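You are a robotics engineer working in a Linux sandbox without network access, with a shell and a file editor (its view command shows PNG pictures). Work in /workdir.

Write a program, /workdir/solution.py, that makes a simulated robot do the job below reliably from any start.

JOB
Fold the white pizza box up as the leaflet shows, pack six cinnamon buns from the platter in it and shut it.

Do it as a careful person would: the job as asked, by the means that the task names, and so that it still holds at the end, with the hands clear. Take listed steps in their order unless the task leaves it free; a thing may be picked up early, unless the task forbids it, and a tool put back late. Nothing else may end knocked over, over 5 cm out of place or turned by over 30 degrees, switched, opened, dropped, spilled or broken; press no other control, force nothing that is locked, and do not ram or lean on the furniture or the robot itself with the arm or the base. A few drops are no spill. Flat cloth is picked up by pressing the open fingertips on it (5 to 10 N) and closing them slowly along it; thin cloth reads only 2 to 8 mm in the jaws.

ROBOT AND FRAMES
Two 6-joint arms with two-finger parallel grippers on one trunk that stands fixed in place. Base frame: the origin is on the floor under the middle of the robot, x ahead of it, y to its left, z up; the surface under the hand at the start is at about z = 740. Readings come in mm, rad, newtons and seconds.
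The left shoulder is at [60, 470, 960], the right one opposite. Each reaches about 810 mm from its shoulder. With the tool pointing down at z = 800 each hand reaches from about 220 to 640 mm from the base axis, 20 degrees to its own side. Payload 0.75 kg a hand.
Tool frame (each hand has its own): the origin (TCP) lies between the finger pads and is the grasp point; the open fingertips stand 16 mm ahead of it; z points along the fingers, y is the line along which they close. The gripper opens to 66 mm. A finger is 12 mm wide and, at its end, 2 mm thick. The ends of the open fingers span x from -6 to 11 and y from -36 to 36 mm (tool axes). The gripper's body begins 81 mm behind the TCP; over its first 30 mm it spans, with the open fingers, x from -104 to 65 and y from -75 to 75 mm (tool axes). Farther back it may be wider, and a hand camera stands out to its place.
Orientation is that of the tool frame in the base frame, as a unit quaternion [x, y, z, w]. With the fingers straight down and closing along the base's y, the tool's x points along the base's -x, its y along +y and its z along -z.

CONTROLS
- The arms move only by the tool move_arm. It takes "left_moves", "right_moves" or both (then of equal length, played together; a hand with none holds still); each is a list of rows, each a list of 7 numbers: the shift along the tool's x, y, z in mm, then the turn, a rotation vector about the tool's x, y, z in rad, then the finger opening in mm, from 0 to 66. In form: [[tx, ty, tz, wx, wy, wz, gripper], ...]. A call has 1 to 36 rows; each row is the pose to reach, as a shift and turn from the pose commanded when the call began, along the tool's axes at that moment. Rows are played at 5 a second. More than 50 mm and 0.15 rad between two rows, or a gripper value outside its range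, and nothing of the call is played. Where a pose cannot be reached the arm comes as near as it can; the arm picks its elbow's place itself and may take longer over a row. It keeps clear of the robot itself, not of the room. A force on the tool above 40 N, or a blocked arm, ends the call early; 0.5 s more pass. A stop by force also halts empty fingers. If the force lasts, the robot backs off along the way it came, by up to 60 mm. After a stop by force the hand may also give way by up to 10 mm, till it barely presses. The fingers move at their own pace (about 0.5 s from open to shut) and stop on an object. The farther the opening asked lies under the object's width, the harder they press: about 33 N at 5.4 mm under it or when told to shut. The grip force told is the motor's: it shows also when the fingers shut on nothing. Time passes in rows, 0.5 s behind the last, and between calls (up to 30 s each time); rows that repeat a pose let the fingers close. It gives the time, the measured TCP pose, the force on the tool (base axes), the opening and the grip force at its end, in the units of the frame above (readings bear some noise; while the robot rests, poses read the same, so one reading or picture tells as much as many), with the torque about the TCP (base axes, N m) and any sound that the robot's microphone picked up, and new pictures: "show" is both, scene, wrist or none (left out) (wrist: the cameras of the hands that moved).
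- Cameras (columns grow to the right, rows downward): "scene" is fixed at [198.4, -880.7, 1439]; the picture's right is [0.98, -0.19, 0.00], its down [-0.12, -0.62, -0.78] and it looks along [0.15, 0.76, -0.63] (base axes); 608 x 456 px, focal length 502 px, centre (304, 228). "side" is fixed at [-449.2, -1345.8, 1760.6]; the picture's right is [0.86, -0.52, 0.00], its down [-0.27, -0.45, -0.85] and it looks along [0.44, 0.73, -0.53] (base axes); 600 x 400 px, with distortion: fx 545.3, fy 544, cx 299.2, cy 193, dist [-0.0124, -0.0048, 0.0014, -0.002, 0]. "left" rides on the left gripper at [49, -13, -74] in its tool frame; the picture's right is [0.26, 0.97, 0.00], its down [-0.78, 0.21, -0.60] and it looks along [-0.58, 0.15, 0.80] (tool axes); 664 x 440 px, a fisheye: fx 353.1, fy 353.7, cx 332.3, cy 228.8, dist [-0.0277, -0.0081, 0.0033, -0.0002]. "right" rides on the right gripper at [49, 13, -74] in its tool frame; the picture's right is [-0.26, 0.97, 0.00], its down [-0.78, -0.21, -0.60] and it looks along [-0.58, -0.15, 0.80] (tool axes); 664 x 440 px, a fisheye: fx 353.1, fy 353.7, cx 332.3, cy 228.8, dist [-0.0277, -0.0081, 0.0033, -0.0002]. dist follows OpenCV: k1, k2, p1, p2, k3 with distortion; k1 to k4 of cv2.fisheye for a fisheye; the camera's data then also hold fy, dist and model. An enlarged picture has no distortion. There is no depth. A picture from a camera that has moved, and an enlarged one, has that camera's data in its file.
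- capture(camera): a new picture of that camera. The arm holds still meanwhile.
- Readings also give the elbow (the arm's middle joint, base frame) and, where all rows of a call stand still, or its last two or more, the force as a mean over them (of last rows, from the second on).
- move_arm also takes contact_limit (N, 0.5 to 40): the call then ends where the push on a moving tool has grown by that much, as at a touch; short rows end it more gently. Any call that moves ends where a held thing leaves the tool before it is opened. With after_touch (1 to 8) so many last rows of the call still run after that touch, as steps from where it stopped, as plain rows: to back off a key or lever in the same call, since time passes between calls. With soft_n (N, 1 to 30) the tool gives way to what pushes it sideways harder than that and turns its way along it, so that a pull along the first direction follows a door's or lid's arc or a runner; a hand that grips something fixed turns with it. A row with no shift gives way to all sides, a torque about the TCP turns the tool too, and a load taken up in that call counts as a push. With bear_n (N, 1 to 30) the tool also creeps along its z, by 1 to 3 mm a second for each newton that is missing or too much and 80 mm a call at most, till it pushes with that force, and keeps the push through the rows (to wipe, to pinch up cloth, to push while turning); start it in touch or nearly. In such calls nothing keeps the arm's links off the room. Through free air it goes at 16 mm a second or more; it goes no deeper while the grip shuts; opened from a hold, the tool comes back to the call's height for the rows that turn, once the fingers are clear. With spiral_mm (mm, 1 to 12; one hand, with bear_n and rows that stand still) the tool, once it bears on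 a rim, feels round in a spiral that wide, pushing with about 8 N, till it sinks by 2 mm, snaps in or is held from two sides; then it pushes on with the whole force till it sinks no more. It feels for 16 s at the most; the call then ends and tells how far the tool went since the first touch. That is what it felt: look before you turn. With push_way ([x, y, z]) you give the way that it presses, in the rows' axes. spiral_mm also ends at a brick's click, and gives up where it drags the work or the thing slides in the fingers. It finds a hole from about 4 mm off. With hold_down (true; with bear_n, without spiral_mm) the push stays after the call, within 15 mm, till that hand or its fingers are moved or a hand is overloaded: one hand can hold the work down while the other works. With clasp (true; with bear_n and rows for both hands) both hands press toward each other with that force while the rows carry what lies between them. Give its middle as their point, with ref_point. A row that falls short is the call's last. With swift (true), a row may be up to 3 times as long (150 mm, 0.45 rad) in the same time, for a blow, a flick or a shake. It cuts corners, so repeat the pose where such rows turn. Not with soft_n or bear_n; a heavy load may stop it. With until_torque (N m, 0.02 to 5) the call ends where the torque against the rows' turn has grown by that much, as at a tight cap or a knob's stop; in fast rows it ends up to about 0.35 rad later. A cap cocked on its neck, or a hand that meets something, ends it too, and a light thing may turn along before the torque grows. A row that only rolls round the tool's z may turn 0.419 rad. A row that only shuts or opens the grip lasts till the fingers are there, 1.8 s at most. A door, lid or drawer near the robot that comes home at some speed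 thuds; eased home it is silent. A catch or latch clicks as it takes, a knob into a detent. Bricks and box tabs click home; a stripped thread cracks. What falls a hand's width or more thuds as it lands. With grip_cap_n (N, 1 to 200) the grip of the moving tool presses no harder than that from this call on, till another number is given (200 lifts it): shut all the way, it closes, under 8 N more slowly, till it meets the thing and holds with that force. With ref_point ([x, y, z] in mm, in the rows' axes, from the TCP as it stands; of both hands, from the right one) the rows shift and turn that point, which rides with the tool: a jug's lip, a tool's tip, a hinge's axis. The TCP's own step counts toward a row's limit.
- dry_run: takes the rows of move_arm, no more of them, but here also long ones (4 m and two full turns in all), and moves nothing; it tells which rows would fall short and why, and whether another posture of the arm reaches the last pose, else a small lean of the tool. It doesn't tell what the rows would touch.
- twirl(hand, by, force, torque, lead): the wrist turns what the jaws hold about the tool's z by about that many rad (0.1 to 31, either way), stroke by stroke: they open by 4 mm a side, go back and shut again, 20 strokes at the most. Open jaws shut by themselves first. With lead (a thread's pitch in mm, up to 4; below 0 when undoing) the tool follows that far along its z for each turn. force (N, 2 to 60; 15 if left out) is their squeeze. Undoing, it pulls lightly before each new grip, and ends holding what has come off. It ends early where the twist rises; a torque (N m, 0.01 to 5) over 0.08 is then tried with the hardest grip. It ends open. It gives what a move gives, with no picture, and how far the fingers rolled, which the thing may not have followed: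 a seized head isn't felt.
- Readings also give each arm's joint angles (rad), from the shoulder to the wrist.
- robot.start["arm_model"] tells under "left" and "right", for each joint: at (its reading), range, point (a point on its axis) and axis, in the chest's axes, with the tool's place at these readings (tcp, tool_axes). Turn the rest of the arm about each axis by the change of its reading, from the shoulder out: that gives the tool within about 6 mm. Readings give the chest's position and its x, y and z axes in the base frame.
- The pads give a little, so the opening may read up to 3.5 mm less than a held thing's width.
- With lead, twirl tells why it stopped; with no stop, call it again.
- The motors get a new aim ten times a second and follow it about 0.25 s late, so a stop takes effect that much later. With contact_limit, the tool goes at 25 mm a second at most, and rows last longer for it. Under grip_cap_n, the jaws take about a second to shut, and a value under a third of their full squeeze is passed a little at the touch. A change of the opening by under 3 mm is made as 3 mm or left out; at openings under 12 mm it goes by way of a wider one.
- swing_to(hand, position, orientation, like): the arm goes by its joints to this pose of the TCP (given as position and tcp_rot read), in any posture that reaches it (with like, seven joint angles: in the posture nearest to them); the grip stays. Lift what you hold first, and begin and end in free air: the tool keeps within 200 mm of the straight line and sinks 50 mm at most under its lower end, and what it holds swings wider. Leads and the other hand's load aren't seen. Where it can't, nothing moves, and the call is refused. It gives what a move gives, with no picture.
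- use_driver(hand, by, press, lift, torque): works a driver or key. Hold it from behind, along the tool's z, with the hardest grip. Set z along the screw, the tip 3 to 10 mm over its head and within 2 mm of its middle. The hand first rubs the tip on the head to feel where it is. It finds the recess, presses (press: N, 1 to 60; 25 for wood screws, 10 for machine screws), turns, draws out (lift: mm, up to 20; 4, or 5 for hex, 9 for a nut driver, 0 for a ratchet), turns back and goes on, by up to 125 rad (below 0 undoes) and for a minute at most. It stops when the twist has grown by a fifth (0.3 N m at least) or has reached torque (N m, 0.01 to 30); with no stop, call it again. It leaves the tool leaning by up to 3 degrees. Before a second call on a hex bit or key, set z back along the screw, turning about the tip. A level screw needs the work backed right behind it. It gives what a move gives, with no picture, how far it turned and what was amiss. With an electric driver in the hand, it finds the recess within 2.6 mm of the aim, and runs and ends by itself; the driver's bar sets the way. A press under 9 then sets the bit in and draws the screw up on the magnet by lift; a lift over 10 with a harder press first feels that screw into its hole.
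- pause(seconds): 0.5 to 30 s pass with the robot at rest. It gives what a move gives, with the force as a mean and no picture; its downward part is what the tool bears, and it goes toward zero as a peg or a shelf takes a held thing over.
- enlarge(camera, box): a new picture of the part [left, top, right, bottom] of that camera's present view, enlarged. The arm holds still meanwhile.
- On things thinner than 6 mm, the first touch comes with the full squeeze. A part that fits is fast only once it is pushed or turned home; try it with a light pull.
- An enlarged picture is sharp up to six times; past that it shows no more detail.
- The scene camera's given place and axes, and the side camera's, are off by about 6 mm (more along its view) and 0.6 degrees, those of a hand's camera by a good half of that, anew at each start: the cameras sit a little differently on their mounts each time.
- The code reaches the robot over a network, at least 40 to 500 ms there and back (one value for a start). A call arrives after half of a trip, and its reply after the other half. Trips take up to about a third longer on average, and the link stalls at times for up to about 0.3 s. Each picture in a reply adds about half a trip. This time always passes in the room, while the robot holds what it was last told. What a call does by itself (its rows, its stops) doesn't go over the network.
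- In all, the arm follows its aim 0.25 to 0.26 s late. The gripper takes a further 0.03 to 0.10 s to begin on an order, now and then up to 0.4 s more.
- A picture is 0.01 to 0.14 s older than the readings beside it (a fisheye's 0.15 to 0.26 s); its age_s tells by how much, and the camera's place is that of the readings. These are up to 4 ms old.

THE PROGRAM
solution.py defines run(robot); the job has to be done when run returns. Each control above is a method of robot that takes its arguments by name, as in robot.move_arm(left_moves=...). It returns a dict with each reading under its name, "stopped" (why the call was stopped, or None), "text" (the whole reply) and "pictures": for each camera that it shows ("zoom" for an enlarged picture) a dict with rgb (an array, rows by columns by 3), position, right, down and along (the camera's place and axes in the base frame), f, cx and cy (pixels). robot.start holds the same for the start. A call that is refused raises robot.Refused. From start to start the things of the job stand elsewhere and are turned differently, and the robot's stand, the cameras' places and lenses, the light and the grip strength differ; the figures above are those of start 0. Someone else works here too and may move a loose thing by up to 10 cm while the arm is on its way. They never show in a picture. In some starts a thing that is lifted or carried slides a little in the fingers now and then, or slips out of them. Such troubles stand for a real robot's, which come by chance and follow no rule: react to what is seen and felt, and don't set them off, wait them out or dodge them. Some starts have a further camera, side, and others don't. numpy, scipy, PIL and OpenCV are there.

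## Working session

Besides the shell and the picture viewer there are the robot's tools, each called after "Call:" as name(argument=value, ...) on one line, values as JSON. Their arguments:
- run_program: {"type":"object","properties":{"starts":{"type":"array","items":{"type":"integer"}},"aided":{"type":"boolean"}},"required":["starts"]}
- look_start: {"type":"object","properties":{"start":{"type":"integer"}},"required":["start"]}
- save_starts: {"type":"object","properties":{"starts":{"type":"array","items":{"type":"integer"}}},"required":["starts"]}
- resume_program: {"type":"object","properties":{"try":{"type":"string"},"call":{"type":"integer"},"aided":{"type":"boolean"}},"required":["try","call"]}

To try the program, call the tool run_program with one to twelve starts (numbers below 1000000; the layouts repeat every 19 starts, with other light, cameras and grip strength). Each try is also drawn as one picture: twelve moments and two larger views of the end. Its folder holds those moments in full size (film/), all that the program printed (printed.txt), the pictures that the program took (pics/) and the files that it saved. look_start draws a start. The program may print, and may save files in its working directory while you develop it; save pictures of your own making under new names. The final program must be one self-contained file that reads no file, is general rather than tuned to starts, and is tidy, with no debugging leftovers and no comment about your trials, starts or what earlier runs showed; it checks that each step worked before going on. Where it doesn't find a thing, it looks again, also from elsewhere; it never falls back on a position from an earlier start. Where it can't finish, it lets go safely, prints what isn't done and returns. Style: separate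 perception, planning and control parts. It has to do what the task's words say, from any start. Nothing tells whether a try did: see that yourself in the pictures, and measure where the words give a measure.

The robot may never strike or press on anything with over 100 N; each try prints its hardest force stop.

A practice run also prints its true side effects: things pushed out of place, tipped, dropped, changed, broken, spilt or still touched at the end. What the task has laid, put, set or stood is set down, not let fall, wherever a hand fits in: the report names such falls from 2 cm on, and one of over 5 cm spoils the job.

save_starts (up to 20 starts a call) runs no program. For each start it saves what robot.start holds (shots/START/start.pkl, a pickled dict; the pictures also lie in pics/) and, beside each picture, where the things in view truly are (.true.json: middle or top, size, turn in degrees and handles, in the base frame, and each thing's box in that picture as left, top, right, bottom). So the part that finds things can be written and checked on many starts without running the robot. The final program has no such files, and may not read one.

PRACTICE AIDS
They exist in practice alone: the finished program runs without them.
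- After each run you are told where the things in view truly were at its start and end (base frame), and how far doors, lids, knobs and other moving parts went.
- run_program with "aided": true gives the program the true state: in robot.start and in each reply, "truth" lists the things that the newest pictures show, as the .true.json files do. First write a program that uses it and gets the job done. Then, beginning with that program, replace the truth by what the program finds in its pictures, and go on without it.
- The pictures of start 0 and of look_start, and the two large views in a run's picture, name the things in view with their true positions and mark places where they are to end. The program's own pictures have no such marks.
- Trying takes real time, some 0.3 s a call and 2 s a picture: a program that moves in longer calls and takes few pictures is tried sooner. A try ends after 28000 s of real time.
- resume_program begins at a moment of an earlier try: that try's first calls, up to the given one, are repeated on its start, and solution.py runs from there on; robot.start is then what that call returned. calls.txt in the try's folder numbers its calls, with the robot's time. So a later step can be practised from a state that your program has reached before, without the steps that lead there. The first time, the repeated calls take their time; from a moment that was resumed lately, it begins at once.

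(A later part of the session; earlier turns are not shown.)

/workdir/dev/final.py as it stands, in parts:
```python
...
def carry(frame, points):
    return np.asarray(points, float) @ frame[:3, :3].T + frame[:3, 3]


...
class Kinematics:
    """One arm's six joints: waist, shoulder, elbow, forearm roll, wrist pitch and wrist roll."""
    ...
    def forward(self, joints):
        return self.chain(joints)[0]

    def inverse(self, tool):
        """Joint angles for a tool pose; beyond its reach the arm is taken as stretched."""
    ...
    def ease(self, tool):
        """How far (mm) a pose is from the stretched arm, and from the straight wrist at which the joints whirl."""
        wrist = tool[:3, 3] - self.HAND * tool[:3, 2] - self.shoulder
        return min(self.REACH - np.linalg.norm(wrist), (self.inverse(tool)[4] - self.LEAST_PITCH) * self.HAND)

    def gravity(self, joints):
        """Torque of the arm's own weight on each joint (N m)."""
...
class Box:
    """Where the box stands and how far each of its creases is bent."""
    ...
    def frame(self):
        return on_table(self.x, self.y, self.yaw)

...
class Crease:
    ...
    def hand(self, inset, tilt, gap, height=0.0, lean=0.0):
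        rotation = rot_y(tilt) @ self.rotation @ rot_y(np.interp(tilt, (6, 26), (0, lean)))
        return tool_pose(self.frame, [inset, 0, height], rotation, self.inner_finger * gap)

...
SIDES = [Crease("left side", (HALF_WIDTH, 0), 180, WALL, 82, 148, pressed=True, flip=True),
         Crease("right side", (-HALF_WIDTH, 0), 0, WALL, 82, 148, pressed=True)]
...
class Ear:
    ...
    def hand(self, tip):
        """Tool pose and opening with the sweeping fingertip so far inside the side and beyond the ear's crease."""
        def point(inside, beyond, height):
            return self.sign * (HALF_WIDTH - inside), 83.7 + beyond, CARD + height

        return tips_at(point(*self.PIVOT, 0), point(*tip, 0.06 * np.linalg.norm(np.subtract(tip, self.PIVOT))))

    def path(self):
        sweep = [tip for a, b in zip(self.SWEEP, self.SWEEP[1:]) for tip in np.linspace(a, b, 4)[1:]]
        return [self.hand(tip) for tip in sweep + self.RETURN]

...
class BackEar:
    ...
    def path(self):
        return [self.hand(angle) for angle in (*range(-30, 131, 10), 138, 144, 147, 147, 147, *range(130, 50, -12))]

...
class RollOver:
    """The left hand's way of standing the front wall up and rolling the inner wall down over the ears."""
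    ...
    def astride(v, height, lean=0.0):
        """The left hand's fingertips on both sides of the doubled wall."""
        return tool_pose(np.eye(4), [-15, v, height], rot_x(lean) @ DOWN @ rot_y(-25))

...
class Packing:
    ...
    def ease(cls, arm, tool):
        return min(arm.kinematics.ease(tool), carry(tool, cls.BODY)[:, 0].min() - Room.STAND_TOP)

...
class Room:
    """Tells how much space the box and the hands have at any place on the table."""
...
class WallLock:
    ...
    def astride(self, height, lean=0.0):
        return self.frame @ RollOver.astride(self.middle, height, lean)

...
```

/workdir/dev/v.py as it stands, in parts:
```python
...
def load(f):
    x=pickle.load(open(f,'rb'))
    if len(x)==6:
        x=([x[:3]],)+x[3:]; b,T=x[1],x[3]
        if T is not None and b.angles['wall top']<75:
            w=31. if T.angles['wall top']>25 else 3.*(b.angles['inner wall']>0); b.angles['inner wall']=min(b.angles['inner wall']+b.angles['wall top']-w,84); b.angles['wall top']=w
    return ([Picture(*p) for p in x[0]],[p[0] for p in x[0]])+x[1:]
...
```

```bash
cd /workdir && cat dev/G dev/S dev/ed.py dev/t_plan.py; sed -n '/^== lock/,$p' runs/084_start10/log.txt | cut -c1-260 | head -70
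```

```text
#!/bin/bash
# dev/G RUN_START STAGE [tail]: the log of one stage
d=$(ls -d /workdir/runs/$(printf %03d ${1%_*})_start${1#*_})
awk -v s="== $2" '$0==s{p=1;next} /^== /{p=0} p' $d/log.txt | sed -E 's/fw (89|90) //; s/iw 9[0-9] //; s/[lr]fe (89|90) //g; s/ wt 8[0-9]( |$)/ /; s/[lr]s (89|90) ?//g; s/wt [89][0-9]\/8[0-9]//; s/iw [89][0-9]\/9[0-9]//; s/ 741 / /; s/ t0\]/]/; s/ z-?0\.[0-9] a-?0\.[0-9],-?0\.[0-9]//' | grep -v '^ *[~^]*$' | grep -v '^  File\|^    [a-z]' | tail -n ${3:-60} | cut -c1-${4:-140}
#!/usr/bin/env python3
import sys,glob,re
runs=sorted(glob.glob('/workdir/runs/%03d_*'%int(sys.argv[1] if sys.argv[1:] else sorted(glob.glob('/workdir/runs/*'))[-1][14:17])))
for d in runs:
    L=open(d+'/log.txt').read().split('\n'); o=[]; n=0; ev=[]
    for l in L:
        if l.startswith('look') or l.startswith('  moved'): n+=1
        if l.startswith('  .'):
            w=l.split(); ev.append(w[1]+w[2]+':'+('click' if 'click' in l else 'left' if 'left the tool' in l else 'thud' if 'thud' in l else w[4] if 'force' in l else ' '.join(w[8:12])))
        if 'LOST' in l or 'RETIRE' in l or 'TILT' in l or 'rezero' in l: ev.append(l.strip()[:28])
        if l.startswith('CKPT'): w=l.split(); o.append('%s@%s(%d%s)'%(w[1],w[3],n,''.join(' '+e for e in ev))); n=0; ev=[]; last=l
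        if re.match(r'\S*(Failed|Error|Stopped|Refused)',l): o.append('\n   !! (%d) %s %s'%(n,' '.join(ev),l[:200]))
    print(d[14:],*o,'\n   ',[l for l in L if l][-1][:170])
def sub(p,*pairs):
    p='/workdir/'+p; s=open(p).read()
    for a,b in pairs:
        assert s.count(a)==1,(p,a,s.count(a)); s=s.replace(a,b)
    open(p,'w').write(s)
def between(p,a,b,new):
    p='/workdir/'+p; s=open(p).read(); i=s.index(a); j=s.index(b,i) if b else len(s)
    open(p,'w').write(s[:i]+new+s[j:])
import sys,pickle,time,json,glob; sys.path.insert(0,'/workdir/dev')
import final
from final import *
np.set_printoptions(suppress=True,precision=0)
class A:
    def __init__(s,side): s.kinematics=Kinematics(side); s.side=side
R,L=A('right'),A('left')
sel=[int(a) for a in sys.argv[1:]]
out={}
for s,(m,box,pl) in pickle.load(open('/workdir/dev/obs.pkl','rb')).items():
    if sel and s not in sel: continue
    J=Job.__new__(Job); J.left,J.right=L,R; J.box=Box(box.x,box.y,box.yaw); J.frame=J.box.frame; J.room=Room(m,pl); o=['%d [%.0f %.0f %.0f]'%(s,box.x,box.y,box.yaw)]; t=time.time()
    J.hover=J.look=lambda *a,**k:None
    final.lift_clear=lambda *a:None
    final.drag=lambda *a:o.append('>d'); final.slide_by_side=lambda a,sd,*b:o.append('>'+sd[0])
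    def mr(hands,tag,later=()):
        try:
            if J.make_room(hands,later): o[-1]+='%.0f,%.0f,%.0f'%(J.box.x,J.box.y,J.box.yaw)
        except Failed: o.append('FAIL')
        mg=J.room.margin(J.box,hands); o.append(tag+(':%.0f'%mg if mg<5 else ''))
    def step(tag,ang,extra=[]):
        def f(p,later=()): mr(extra+J.poses_of(p),p.name[0]+tag,later); J.box=J.box.bent({p.name:ang})
        return f
    ears=[Ear('right'),Ear('left')]
    J.each(step('s',80),SIDES,J.poses_of(*ears)); J.each(step('e',73),ears)
    mr(J.poses_of(ROLL),'roll'); J.box=J.box.bent({'wall top':17,'inner wall':70}); mr(J.poses_of(FRONT_WALL),'fw'); J.box=J.box.bent({'front wall':20})
    mr(RollOver.key_poses(L,R),'lock'); J.box=J.box.bent(LOCKED)
    J.each(step('b',87,[(L,BackEar.HOLD)]),[BackEar('right'),BackEar('left')]); J.each(step('w',88),WINGS); mr(J.poses_of(FLAP),'flap'); J.box=J.box.bent({'lid flap':42})
    mr(Lid.key_poses(L,R)+[(L,t) for t in Packing.key_poses()],'lid')
    out[s]=(J.box,pl)
    print(*o,'%.0fs'%(time.time()-t),flush=True)
if not sel: pickle.dump(out,open('/tmp/plan.pkl','wb'))
== lock
slide left side [ 348. -168.] -4
  stand_up None l t855 e1,-1,0 F-2,6,21 g 30.2 7.9 [344 -171 741 -4 t0] fw 91 iw 85 lfe 92 ls 77 rfe 96 rs 77
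  . 460 l t896 F4,-4,0 g 29.3 3.6 stopped in row 3 (left hand): the held thing left the tool; the commanded pose is now the measured o  [346 -171 741 -3 t0] fw 90 iw 130 lfe 90 ls 87 rfe 90 rs 86 wt 4
  . 466 l t904 F-4,5,2 g 32.8 1.6 stopped in row 2 (left hand): the held thing left the tool; the commanded pose is now the measured o  [346 -171 741 -3 t0] fw 90 iw 120 lfe 90 ls 86 rfe 90 rs 84 wt 4
  . 476 l t917 F-1,1,1 g 29.0 5.6 stopped in row 1 (left hand): the held thing left the tool; the commanded pose is now the measured o  [346 -171 741 -3 t0] fw 90 iw 127 lfe 90 ls 86 rfe 90 rs 86 wt 17
  roll True l t927 e1,1,-1 F4,1,11 g 8.9 22.8 [346 -172 741 -3 t0] fw 90 iw 122 lfe 90 ls 88 rfe 90 rs 88 wt 57
  . 486 l t932 F-0,1,0 g 13.8 3.3 stopped in row 2 (left hand): the held thing left the tool; the commanded pose is now the measured o  [346 -171 741 -3 t0] fw 90 iw 121 lfe 90 ls 88 rfe 90 rs 88 wt 52
  . 489 l t936 F-1,2,-0 g 13.5 1.9 stopped in row 2 (left hand): the held thing left the tool; the commanded pose is now the measured o  [346 -171 742 -3 t0] fw 90 iw 121 lfe 90 ls 88 rfe 90 rs 88 wt 53
  steady None l t942 e-4,-0,1 F-2,1,21 g 11.3 5.6 [346 -171 741 -3 t0] fw 90 iw 121 lfe 90 ls 88 rfe 90 rs 88 wt 55
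    press 14 e0,1,2 uvh 80,85,61.0 F15 L87,5 g 11.3 wt 56 iw 120
  OOR 504 left hand out of reach, approached as far as the arm can:row 1 (row 1: the arm can't take that pose from this posture; short by 0.0 mm and 0.087 rad)
   rezero l -7,19,-38
   rezero r 1,3,9
look 514 r t977 [338 -154 -3] d1,3,1 z0.4 a-0.0,0.0 
slide left side [ 348. -168.] -4
  stand_up None l t1042 e1,1,-4 F3,7,17 g 29.4 8.9 [351 -168 741 -5 t0] fw 91 iw 85 lfe 94 ls 82 rfe 94 rs 82 wt 26
  . 579 l t1097 F-4,6,2 g 32.5 1.8 stopped in row 1 (left hand): the held thing left the tool; the commanded pose is now the measured o  [352 -169 741 -5 t0] fw 89 iw 107 lfe 90 ls 86 rfe 90 rs 85 wt 36
  . 587 l t1109 F-4,10,2 g 16.5 3.3 stopped in row 1 (left hand): the held thing left the tool; the commanded pose is now the measured o  [352 -170 741 -5 t0] fw 90 iw 121 lfe 90 ls 87 rfe 90 rs 87 wt 47
  roll True l t1113 e-0,2,-2 F12,-10,3 g 9.1 22.0 [352 -170 741 -5 t0] fw 90 iw 122 lfe 90 ls 88 rfe 90 rs 88 wt 58
  . 594 l t1119 F-1,3,2 g 12.9 1.0 stopped in row 3 (left hand): the held thing left the tool; the commanded pose is now the measured o  [352 -170 741 -5 t0] fw 90 iw 121 lfe 90 ls 88 rfe 90 rs 88 wt 54
  steady None l t1123 e-1,-1,1 F4,-12,17 g 12.5 5.5 [352 -170 741 -5 t0] fw 90 iw 121 lfe 90 ls 88 rfe 90 rs 88 wt 54
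    press 14 e0,-0,2 uvh 80,85,60.8 F17 L87,5 g 12.5 wt 55 iw 120
  OOR 608 left hand out of reach, approached as far as the arm can:row 1 (row 1: the arm can't take that pose from this posture; short by 0.0 mm and 0.087 rad)
   rezero l -7,16,-38
   rezero l 0,2,-11
look 618 r t1159 [344 -155 -4] d2,3,1 z0.3 a-0.0,0.0 
slide left side [ 348. -168.] -4
  stand_up None l t1226 e-0,1,-4 F1,6,17 g 28.7 6.7 [348 -168 741 -5 t0] fw 91 iw 81 lfe 93 ls 82 rfe 93 rs 82 wt 28
  . 672 l t1263 F1,-0,1 g 28.9 7.3 stopped in row 2 (right hand): the force on the tool passed its limit at 42 N (the readings are from  [349 -169 741 -5 t0] fw 87 iw 94 lfe 89 ls 86 rfe 89 rs 85 wt 38
look 682 r t1279 [347 -185 -5] d1,3,1 z0.7 a-0.0,0.1 fw 51/51
slide left side [ 348. -168.] -4
  stand_up None l t1343 e-2,1,-4 F-1,8,20 g 29.1 7.9 [347 -168 741 -4 t0] fw 91 iw 81 lfe 94 ls 82 rfe 94 rs 81 wt 27
  . 747 l t1400 F-2,6,1 g 32.7 0.2 stopped in row 2 (left hand): the held thing left the tool; the commanded pose is now the measured o  [348 -168 741 -4 t0] fw 89 iw 108 lfe 90 rbe -7 rfe 90 rs 86 wt 38
  . 751 l t1406 F-0,2,1 g 28.6 2.1 stopped in row 1 (right hand): the force on the tool passed its limit at 40 N (the readings are from  [349 -169 741 -4 t0] fw 89 iw 111 lfe 90 ls 86 rfe 90 rs 86 wt 39
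  . 754 l t1410 F2,-2,1 g 23.6 7.6 stopped in row 2 (left hand): the held thing left the tool; the commanded pose is now the measured o  [351 -171 742 -4 t0] fw 89 iw 102 lfe 89 ls 86 rfe 89 rs 84 wt 36
  . 755 r t1412 F1,-0,3 g 9.8 0.1 stopped in row 1 (right hand): the force on the tool passed its limit at 40 N (the readings are from  [351 -171 741 -4 t0] fw 86 iw 91 lfe 89 ls 86 rfe 89 rs 84 wt 31
  . 764 l t1423 F-2,4,1 g 32.3 1.8 stopped in row 1 (left hand): the held thing left the tool; the commanded pose is now the measured o  [348 -176 741 -3 t0] fw 89 iw 106 lfe 89 ls 85 rfe 89 rs 85 wt 35
  . 767 l t1428 F4,-8,2 g 27.2 4.1 stopped in row 1 (left hand): the held thing left the tool; the commanded pose is now the measured o  [348 -177 742 -3 t0] fw 89 iw 111 lfe 90 ls 86 rfe 90 rs 86 wt 38
  roll True l t1445 e1,2,-1 F4,-10,-6 g 9.1 22.7 [351 -170 743 -5 t1] fw 90 iw 121 lfe 90 ls 88 rfe 90 rs 88 wt 58
  . 786 l t1455 F5,-17,0 g 13.5 1.3 stopped in row 4 (left hand): the held thing left the tool; the commanded pose is now the measured o  [341 -174 741 -4 t0] fw 90 iw 121 lfe 90 ls 88 rfe 90 rs 88 wt 53
  steady None l t1459 e-4,-5,1 F3,-12,18 g 13.0 5.3 [341 -173 741 -4 t0] fw 90 iw 120 lfe 90 ls 88 rfe 90 rs 88 wt 54
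    press 14 e1,-0,2 uvh 81,84,60.6 F19 L86,5 g 13.0 wt 55 iw 120
  OOR 800 left hand out of reach, approached as far as the arm can:row 1 (row 1: the arm can't take that pose from this posture; short by 0.0 mm and 0.087 rad)
   rezero l -5,20,-38
look 810 r t1495 [333 -157 -5] d1,3,2 z0.3 a-0.0,0.0 lfe 86/82
slide left side [ 348. -168.] -3
  stand_up None l t1559 e1,-1,-5 F-4,12,19 g 29.4 7.9 [349 -171 741 -5 t0] fw 91 iw 83 lfe 93 ls 82 rfe 93 rs 82 wt 29
  . 875 l t1615 F-0,0,2 g 29.1 3.0 stopped in row 1 (left hand): the held thing left the tool; the commanded pose is now the measured o  [350 -172 741 -4 t0] fw 89 iw 109 lfe 90 ls 86 rfe 90 rs 86 wt 40
  . 877 l t1619 F-0,6,1 g 21.0 2.0 stopped in row 1 (left hand): the held thing left the tool; the commanded pose is now the measured o  [351 -173 741 -4 t0] fw 90 iw 120 lfe 90 ls 87 rfe 90 rs 87 wt 42
  . 881 l t1624 F-3,7,1 g 16.1 2.1 stopped in row 1 (left hand): the held thing left the tool; the commanded pose is now the measured o  [351 -173 741 -4 t0] fw 90 iw 121 lfe 90 ls 87 rfe 90 rs 87 wt 48
  . 886 l t1631 F0,1,1 g 8.7 33.2 stopped in row 2 (left hand): the held thing left the tool; the commanded pose is now the measured o  [352 -173 742 -4 t0] fw 90 iw 122 lfe 90 ls 88 rfe 90 rs 88 wt 58
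  roll True l t1635 e-3,1,-1 F5,-12,1 g 8.8 33.0 [352 -173 741 -4 t0] fw 90 iw 121 lfe 90 ls 88 rfe 90 rs 88 wt 58
  . 893 l t1640 F-1,5,0 g 13.2 1.0 stopped in row 2 (left hand): the held thing left the tool; the commanded pose is now the measured o  [352 -172 741 -4 t0] fw 90 iw 121 lfe 90 ls 88 rfe 90 rs 88 wt 54
  steady None l t1647 e-4,-1,1 F-4,7,17 g 11.8 12.6 [352 -172 741 -4 t0] fw 90 iw 121 lfe 90 ls 88 rfe 90 rs 88 wt 54
    press 14 e-1,-1,2 uvh 79,85,60.8 F18 L87,5 g 11.8 wt 56 iw 120
  OOR 910 left hand out of reach, approached as far as the arm can:row 1 (row 1: the arm is stretched; short by 0.0 mm and 0.07 rad)
   rezero l -0,18,-38
look 920 r t1682 [349 -157 -5] d1,3,1 z0.4 a-0.0,0.1 
slide left side [ 348. -168.] -4
  stand_up None l t1755 e1,0,-4 F1,7,17 g 29.1 7.5 [349 -167 741 -5 t0] fw 91 iw 82 lfe 93 rbe -7 rfe 93 rs 82 wt 29
  . 985 l t1802 F-2,6,1 g 31.6 3.1 stopped in row 1 (left hand): the held thing left the tool; the commanded pose is now the measured o  [349 -168 741 -5 t0] fw 90 iw 104 lfe 91 ls 85 rfe 91 rs 85 wt 36
  . 989 l t1808 F-2,4,0 g 28.6 2.2 stopped in row 1 (left hand): the held thing left the tool; the commanded pose is now the measured o  [349 -168 741 -5 t0] fw 89 iw 109 lfe 90 ls 86 rfe 90 rs 86 wt 41
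  roll True l t1819 e2,1,-1 F2,8,8 g 9.2 23.4 [349 -169 741 -5 t0] fw 91 iw 122 lfe 90 ls 88 rfe 90 rs 88 wt 56
  . 1001 l t1824 F-1,6,1 g 12.3 3.6 stopped in row 1 (left hand): the held thing left the tool; the commanded pose is now the measured o  [349 -169 741 -5 t0] fw 90 iw 121 lfe 90 ls 88 rfe 90 rs 88 wt 54
  steady None l t1832 e-2,-0,1 F0,-7,20 g 11.6 12.4 [349 -168 741 -5 t0] fw 90 iw 121 lfe 90 ls 88 rfe 90 rs 88 wt 55
    press 14 e-1,-1,2 uvh 78,85,60.9 F19 L87,5 g 11.6 wt 56 iw 120
  OOR 1018 left hand out of reach, approached as far as the arm can:row 1 (row 1: the arm can't take that pose from this posture; short by 0.0 mm and 0.07 rad)
   rezero l -7,17,-39
look 1028 r t1866 [342 -155 -4] d1,3,1 z0.2 a-0.0,0.0 
```

```bash
cd /workdir && grep -nE '^ *(50[0-6])\b' runs/084_start10/calls.txt | cut -c1-300; head -c 600 runs/084_start10/calls.txt; ls runs/084_start10 | head; python3 - <<'E'
import sys; sys.path.insert(0,'dev')
from final import *
np.set_printoptions(suppress=True,precision=2)
K=Kinematics('left')
for b in (Box(346,-171,-3),Box(336,-165,1)):
  for h,l in ((5,0),(14,2)):
    T=b.frame@RollOver.astride(87,h,l); print(K.inverse(T),K.ease(T))
E
```

```text
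500:500 954.6 s move_arm
501:501 955.9 s move_arm
502:502 957.2 s move_arm
503:503 958.7 s move_arm
504:504 961.1 s move_arm
505:505 962.6 s move_arm
506:506 964.3 s move_arm
1 1.1 s move_arm
2 5.0 s move_arm
3 5.4 s capture
4 6.0 s capture
5 9.4 s capture
6 16.8 s move_arm
7 17.1 s capture
8 19.4 s move_arm
9 19.7 s capture
10 21.8 s move_arm
11 22.2 s capture
12 25.2 s move_arm
13 25.6 s capture
14 28.3 s move_arm
15 28.6 s capture
16 30.7 s move_arm
17 31.1 s capture
18 32.9 s move_arm
19 33.3 s capture
20 34.9 s move_arm
21 38.7 s move_arm
22 41.0 s move_arm
23 41.4 s capture
24 43.7 s move_arm
25 44.1 s capture
26 46.4 s move_arm
27 46.8 s capture
28 49.3 s move_arm
29 49.7 s capture
30 52.1 s move_arm
31 52.5 s capture
32 54.5 s move_arm
33 54.9 s capture
34 buns045.pkl
buns049.pkl
calls.txt
film
film.png
log.txt
look0045.pkl
look0049.pkl
look0059.pkl
look0063.pkl
[-1.24  1.12  0.78  0.45  1.12 -1.36] 9.694327152122128
[-1.25  1.14  0.7   0.45  1.2  -1.33] 3.5092587613445403
[-1.27  1.1   0.82  0.46  1.14 -1.47] 13.719414308185947
[-1.27  1.12  0.75  0.46  1.22 -1.43] 7.3195409351553735
```

```bash
cd /workdir && sed -n '/^== sides/,$p' runs/084_start13/log.txt | cut -c1-220 | head -40; python3 dev/t_plan.py 13 10 8 18 12
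```

```text
== sides
drag [14.8  3.3]
drag [  1.3 -42.6]
look 72 r t114 [390 -253 -1] d-5,-4,-0 z-0.0 a-0.0,0.1 
  OOR 78 right hand out of reach, approached as far as the arm can:row 2 (row 2: the arm would meet the robot's body; short by 4.0 mm and 0.0 rad)
   rezero r -4,-1,-8
look 83 r t127 [390 -253 -1] d-5,-4,-0 z-0.1 a0.0,0.1 rs 1/0
  OOR 89 right hand out of reach, approached as far as the arm can:row 3 (row 3: the arm would meet the robot's body; short by 12.0 mm and 0.035 rad)
   rezero r 1,4,-7
look 95 r t142 [390 -253 -1] d-5,-4,-0 z-0.1 a0.0,0.1 rs 1/0
  OOR 101 right hand out of reach, approached as far as the arm can:row 3 (row 3: the arm would meet the robot's body; short by 10.0 mm and 0.017 rad)
   rezero r -1,-1,-9
look 106 r t157 [390 -253 -1] d-5,-4,-0 z0.6 a0.0,0.1 rs 1/0
  OOR 108 right hand out of reach, approached as far as the arm can:row 3 (row 3: the arm would meet the robot's body; short by 3.0 mm and 0.0 rad)
look 113 r t167 [390 -253 -1] d-5,-4,-0 z-0.0 a0.0,0.1 rs 1/0
  OOR 117 right hand out of reach, approached as far as the arm can:row 2 (row 2: the arm would meet the robot's body; short by 4.0 mm and 0.0 rad)
look 122 r t179 [390 -253 -1] d-5,-4,-0 z0.6 a0.0,0.1 rs 1/0
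  OOR 124 right hand out of reach, approached as far as the arm can:row 3 (row 3: the arm would meet the robot's body; short by 4.0 mm and 0.0 rad)
look 129 r t189 [390 -253 -1] d-5,-4,-0 z0.2 a0.0,0.1 rs 1/0
  OOR 131 right hand out of reach, approached as far as the arm can:row 3 (row 3: the arm would meet the robot's body; short by 3.0 mm and 0.0 rad)
look 136 r t199 [390 -253 -1] d-5,-4,-0 z-0.1 a0.0,0.1 rs 1/0
  OOR 138 right hand out of reach, approached as far as the arm can:row 3 (row 3: the arm would meet the robot's body; short by 9.0 mm and 0.0 rad)
look 143 r t209 [390 -253 -1] d-5,-4,-0 z0.2 a0.0,0.1 rs 1/0
  OOR 145 right hand out of reach, approached as far as the arm can:row 3 (row 3: the arm would meet the robot's body; short by 7.0 mm and 0.0 rad)
look 150 r t219 [390 -253 -1] d-5,-4,-0 z0.1 a0.0,0.1 rs 1/0
  OOR 156 right hand out of reach, approached as far as the arm can:row 3 (row 3: the arm would meet the robot's body; short by 9.0 mm and 0.017 rad)
   rezero r -4,-4,-8
look 161 r t234 [390 -253 -1] d-5,-4,-0 z-0.2 a-0.0,0.1 rs 1/0
                                  ~~~~~~~~~^^^^^^^^^^^^^^^^^^^^^^^^^^^^^^^^^^^^^^^^
  File "/workdir/dev/final.py", line 1940, in each
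    step(first, self.poses_of(second) + list(later))
    ~~~~^^^^^^^^^^^^^^^^^^^^^^^^^^^^^^^^^^^^^^^^^^^^
  File "/workdir/dev/final.py", line 1903, in fold
    raise Failed(f"the {crease.name} would not stay up")
final.Failed: the right side would not stay up

   zoom [390 -253 741 -1 t0]
8 [447 -191 -7] >d438,-222,-7 ls rs re le roll fw >l366,-174,-16 lock >l396,-126,0 lb rb lw rw flap >l372,-96,4 lid:-8 2s
10 [454 -242 8] >d420,-216,8 rs ls re le roll fw >l348,-168,-4 lock lb >l396,-126,0 rb lw rw flap >l318,-102,4 lid 2s
12 [437 -230 2] ls rs re le roll fw >l360,-174,-12 lock:3 >l396,-126,0 lb rb lw rw flap >l >l312,-108,4 lid 2s
13 [374 -222 0] >d390,-288,0 rs >d306,-204,0 ls le >d402,-252,0 re roll fw >d342,-162,0 lock >l300,-174,0 lb >d390,-132,0 rb rw >d330,-198,0 lw flap >l324,-96,0 lid 2s
18 [512 -260 -10] rs >r438,-228,0 ls re le roll fw >l360,-168,0 lock:-3 lb >d432,-108,0 rb lw rw flap >d >l342,-102,4 lid:2 3s
```

View /workdir/runs/084_start13/film.png

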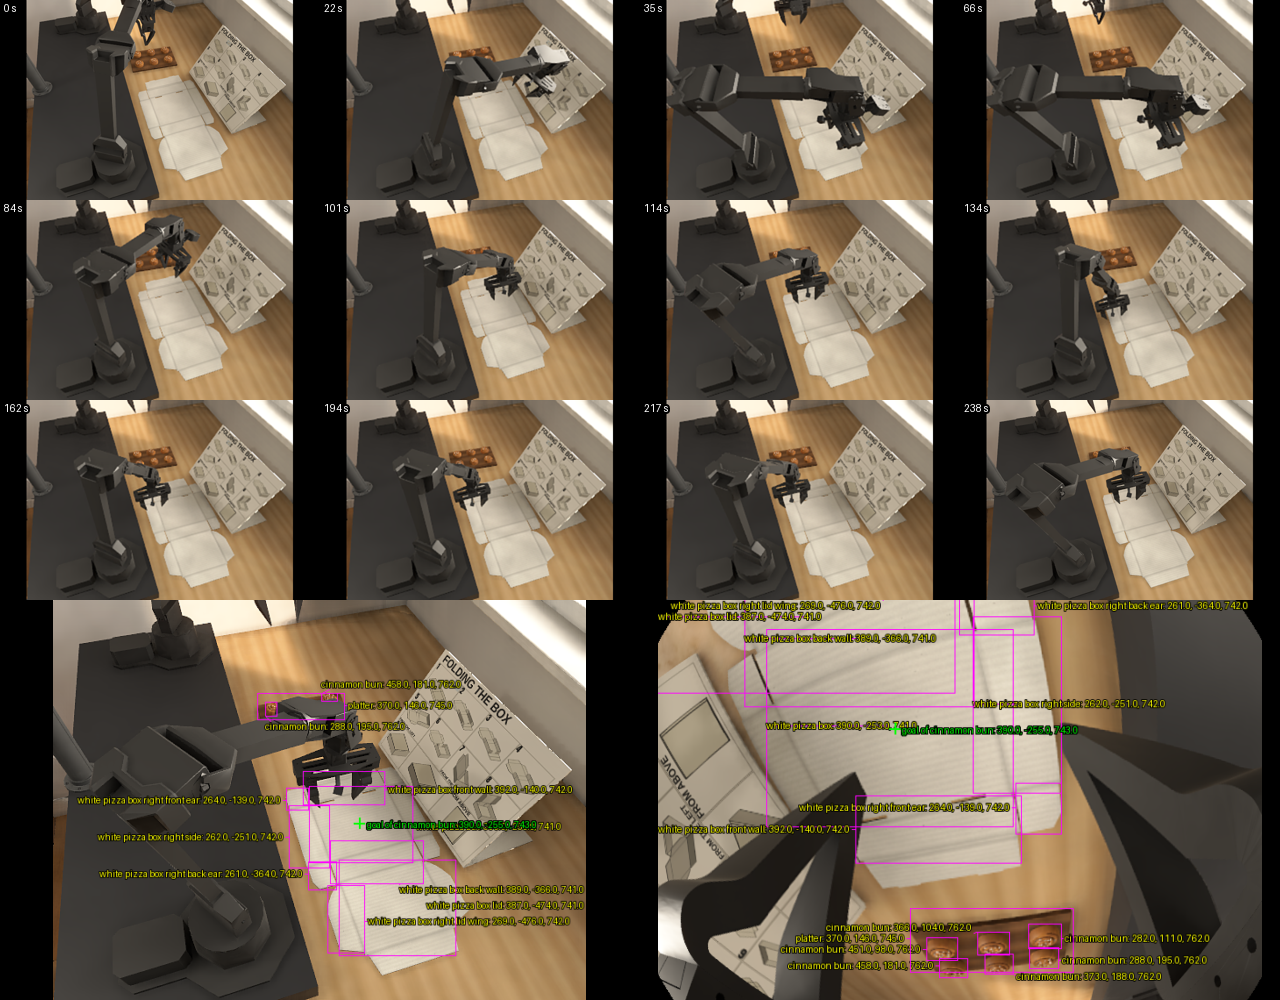

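```bash
cd /workdir && python3 - <<'E'
import sys,glob,re; sys.path.insert(0,'dev')
from final import *
np.set_printoptions(suppress=True,precision=1,linewidth=150)
K=Kinematics('right');KL=Kinematics('left')
for d in sorted(glob.glob('runs/084*')):
    l=[l for l in open(d+'/log.txt') if l.startswith('cal')][-1]
    br=re.findall(r'\[([^\]]*)\]',l); oL,oR=[np.radians(np.array(b.split(),float)) for b in br[-2:]]
    T=Box(386,-257,-1).frame@SIDES[1].hand(7,-2.5,66)
    j=K.inverse(T)-oR; C=K.forward(j-np.array([0, 2.75, 3.1, 12, 9, 0])/1000*K.gravity(j))
    P=Room.HAND[:9]
    T2=Box(346,-171,-3).frame@RollOver.astride(87,14,2); j2=KL.inverse(T2)-oL
    print(d[9:],np.degrees(oR),'xmin true %.1f cmd %.1f'%(carry(T,P)[:,0].min(),carry(C,P)[:,0].min()),'| L elbow %.3f'%(j2-np.array([0, 2.75, 3.1, 12, 9, 0])/1000*KL.gravity(j2))[2],np.degrees(oL))
E
grep -h OOR runs/08[0-4]*/log.txt | sed -E 's/.*\(row [0-9]+: //' | sed -E 's/; short.*//' | sort | uniq -c; python3 -c "
import pickle,glob
s=pickle.load(open(sorted(glob.glob('/workdir/shots/*/start.pkl'))[0],'rb')); print([(j['range']) for j in s['arm_model']['left']['joints']] if 'joints' in s['arm_model']['left'] else s['arm_model']['left'])"
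```

```text
start10 [ 0.4 -0.4  0.3  1.3 -1.7 -0.5] xmin true 178.3 cmd 182.0 | L elbow 0.685 [ 0.8 -0.4  0.4  0.4  2.5  1.1]
start11 [ 1.3  0.2 -0.3 -3.9 -0.   4. ] xmin true 178.3 cmd 181.0 | L elbow 0.685 [ 0.6 -0.5  0.4 -2.4 -0.8 -0.5]
start13 [-0.7  0.2 -0.5  0.3  3.   1.8] xmin true 178.3 cmd 177.8 | L elbow 0.695 [-1.3  0.  -0.2  1.9 -0.3  3.8]
start14 [ 1.   0.2 -0.6 -1.3  0.1  1.4] xmin true 178.3 cmd 180.5 | L elbow 0.693 [-0.4  0.1 -0.1  2.1  1.4  1.6]
start15 [ 0.6  0.2 -0.4 -1.6 -0.5 -2.8] xmin true 178.3 cmd 174.6 | L elbow 0.697 [ 0.7  0.  -0.3 -1.8 -0.   2.5]
start16 [-0.6  0.1 -0.4  1.9  0.3  2.8] xmin true 178.3 cmd 172.4 | L elbow 0.697 [-1.   0.3 -0.3  3.  -0.2 -2.6]
start17 [-0.6 -0.1 -0.1  2.2 -1.3 -2.9] xmin true 178.3 cmd 177.4 | L elbow 0.686 [ 2.  -0.5  0.3 -3.6  2.3  0.8]
start4 [ 1.1  0.2 -0.5 -3.  -0.2 -0.5] xmin true 178.3 cmd 176.0 | L elbow 0.693 [ 0.9 -0.2 -0.1 -2.2  0.6  1.7]
start5 [-1.2 -0.1 -0.3  2.4 -2.1  0.1] xmin true 178.3 cmd 170.8 | L elbow 0.688 [ 1.2 -0.3  0.2 -3.  -2.2  0.7]
start6 [ 0.8  0.3 -0.3 -3.2  0.7 -1.1] xmin true 178.3 cmd 176.6 | L elbow 0.692 [ 1.7 -0.   0.  -4.9 -0.2  0.5]
      6 joint 5 at its end (1 is at the shoulder)
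      4 the arm can't take that pose from this posture
      2 the arm is stretched
      1 the arm would meet the other arm
     10 the arm would meet the robot's body
{'at': [0.87616, 0.1323, 0.0, 1.36415, 0.00105, 1.66574, 0.87301], 'range': [[-3.05433, 3.05433], [-1.81514, 1.22173], [0.0, 0.0], [0.03491, 3.10669], [-3.05433, 3.05433], [-1.8326, 2.19911], [-3.05433, 3.05433]], 'point': [[60.0, 470.0, -48.0], [60.0, 470.0, 0.0], [60.0, 470.0, 0.0], [123.1, 394.3, 289.5], [250.8, 241.0, 304.4], [314.6, 164.4, 311.8], [313.1, 166.0, 207.1]], 'axis': [[0.0, 0.0, -1.0], [0.7683, 0.6401, 0.0], [0.0, 0.0, 0.0], [0.7683, 0.6401, 0.0], [-0.6384, 0.7661, -0.0743], [0.7683, 0.6401, -0.001], [0.014, -0.0152, 0.9998]], 'slides': [False, False, False, False, False, False, False], 'tcp': [311.9, 167.5, 112.1], 'tool_axes': [[-0.9999, 0.0023, 0.0132], [0.0025, 0.9999, 0.0151], [-0.0132, 0.0152, -0.9998]]}
```

```bash
cd /workdir && dev/G 84_16 bears 30 200; dev/G 84_16 lid 30 200; dev/G 84_5 bears 30 200;  dev/G 84_5 lid 30 200; for s in 4 6 11 14 15 17; do grep -E 'CKPT (bears|lid) ' runs/084_start$s/log.txt | sed -E 's/[lr]fe (89|90) //g; s/[lr]lw [0-9]+ //g'| cut -c1-150; done
```

```text
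look 675 r t1047 [347 -164 -1] d1,-1,-0 z1.1 a0.0,0.1 lbe 85/85
slide left side [ 396. -126.] 0
look 703 r t1098 [395 -123 1] d1,-1,-0 rbe 83/81
CKPT bears call 704 t1101 real 134 [395 -123 742 1] lbe 84 rbe 81 
slide left side [324. -96.] 0
  raised r t1453 e0,-1,-1 F1,-1,-6 g 36.5 0.0 [326 -102 748 1 t4] lf 39 
look 918 r t1463 [323 -93 1] d2,0,-1 l 17/21
CKPT lid call 919 t1468 real 90 [323 -93 1] bw 8 l 21 lf 39 llw 86 rbe 81 rlw 92 
slide left side [ 300. -168.] 0
look 750 r t1119 [288 -162 1] d9,-4,-0 z1.1 a0.0,0.1 
look 754 r t1124 [288 -162 1] d9,-3,-0 z1.0 a0.0,0.2 
look 768 r t1151 [287 -158 1] d9,-4,-0 z1.9 a0.1,0.1 lbe 83/82
look 772 r t1158 [287 -158 1] d8,-2,-0 z1.5 a0.1,0.2 
look 786 r t1184 [284 -151 1] d10,-3,-0 z1.2 a0.1,0.2 lbe 86/86
slide left side [ 396. -120.] 0
look 796 r t1203 [385 -119 1] d9,-3,-1 
look 800 r t1208 [385 -119 1] d9,-1,-1 
look 814 r t1236 [383 -115 1] d9,-3,-0 z1.4 a0.1,0.0 rbe 83/81
CKPT bears call 815 t1241 real 211 [383 -115 742 1] lbe 86 rbe 81 
slide left side [ 312. -108.] 8
look 1039 r t1614 [304 -109 8] d9,-1,0 
look 1043 r t1619 [304 -109 8] d9,-1,0 
  raised r t1642 e-1,-0,-3 F-0,-1,-6 g 36.4 0.0 [305 -115 749 8 t5] lf 38 
look 1061 r t1652 [301 -105 8] d9,-1,0 bw 9/4 l 16/23 lf 42/38
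CKPT lid call 1062 t1659 real 83 [301 -105 8] bw 4 l 23 lbe 85 lf 38 llw 89 rbe 81 rlw 91
CKPT bears call 604 t1072 real 197 [388 -114 742 0 t0] fw 90 iw 95 lbe 83 ls 89 rbe 84 rs 89 wt 84
CKPT lid call 826 t1475 real 105 [324 -77 741 -1 t0] bw 28 lf 45 rbe 84 wt 84
CKPT bears call 633 t1018 real 178 [389 -113 741 0 t0] fw 90 iw 96 lbe 84 ls 89 rbe 82 rs 89 wt 83
CKPT lid call 855 t1391 real 94 [325 -91 741 1 t0] bw 26 lf 44 rbe 82 wt 83
CKPT bears call 675 t1065 real 213 [315 -148 742 0 t0] fw 90 iw 101 lbe 83 ls 89 rbe 83 rs 89 wt 78
CKPT lid call 919 t1480 real 113 [325 -89 741 1 t0] bw 26 lf 41 rbe 83 wt 78
CKPT bears call 803 t1342 real 221 [300 -141 741 0 t0] fw 90 iw 95 lbe 83 ls 89 rbe 82 rs 89 wt 84
CKPT lid call 1055 t1787 real 111 [322 -89 741 1 t0] bw 18 l 13 lf 52 rbe 82 wt 84
CKPT bears call 616 t985 real 176 [386 -109 742 0 t0] fw 90 iw 96 lbe 82 ls 89 rbe 83 rs 89 wt 84
CKPT lid call 834 t1345 real 102 [310 -102 741 5 t0] bw 24 l 4 lbe 82 lf 43 rbe 83 wt 83
CKPT bears call 636 t1242 real 221 [387 -117 741 0 t0] fw 90 iw 95 lbe 83 ls 89 rbe 82 rs 89 wt 84
CKPT lid call 881 t1741 real 131 [313 -98 741 3 t0] bw 18 l 13 lf 40 rbe 82 wt 84
```

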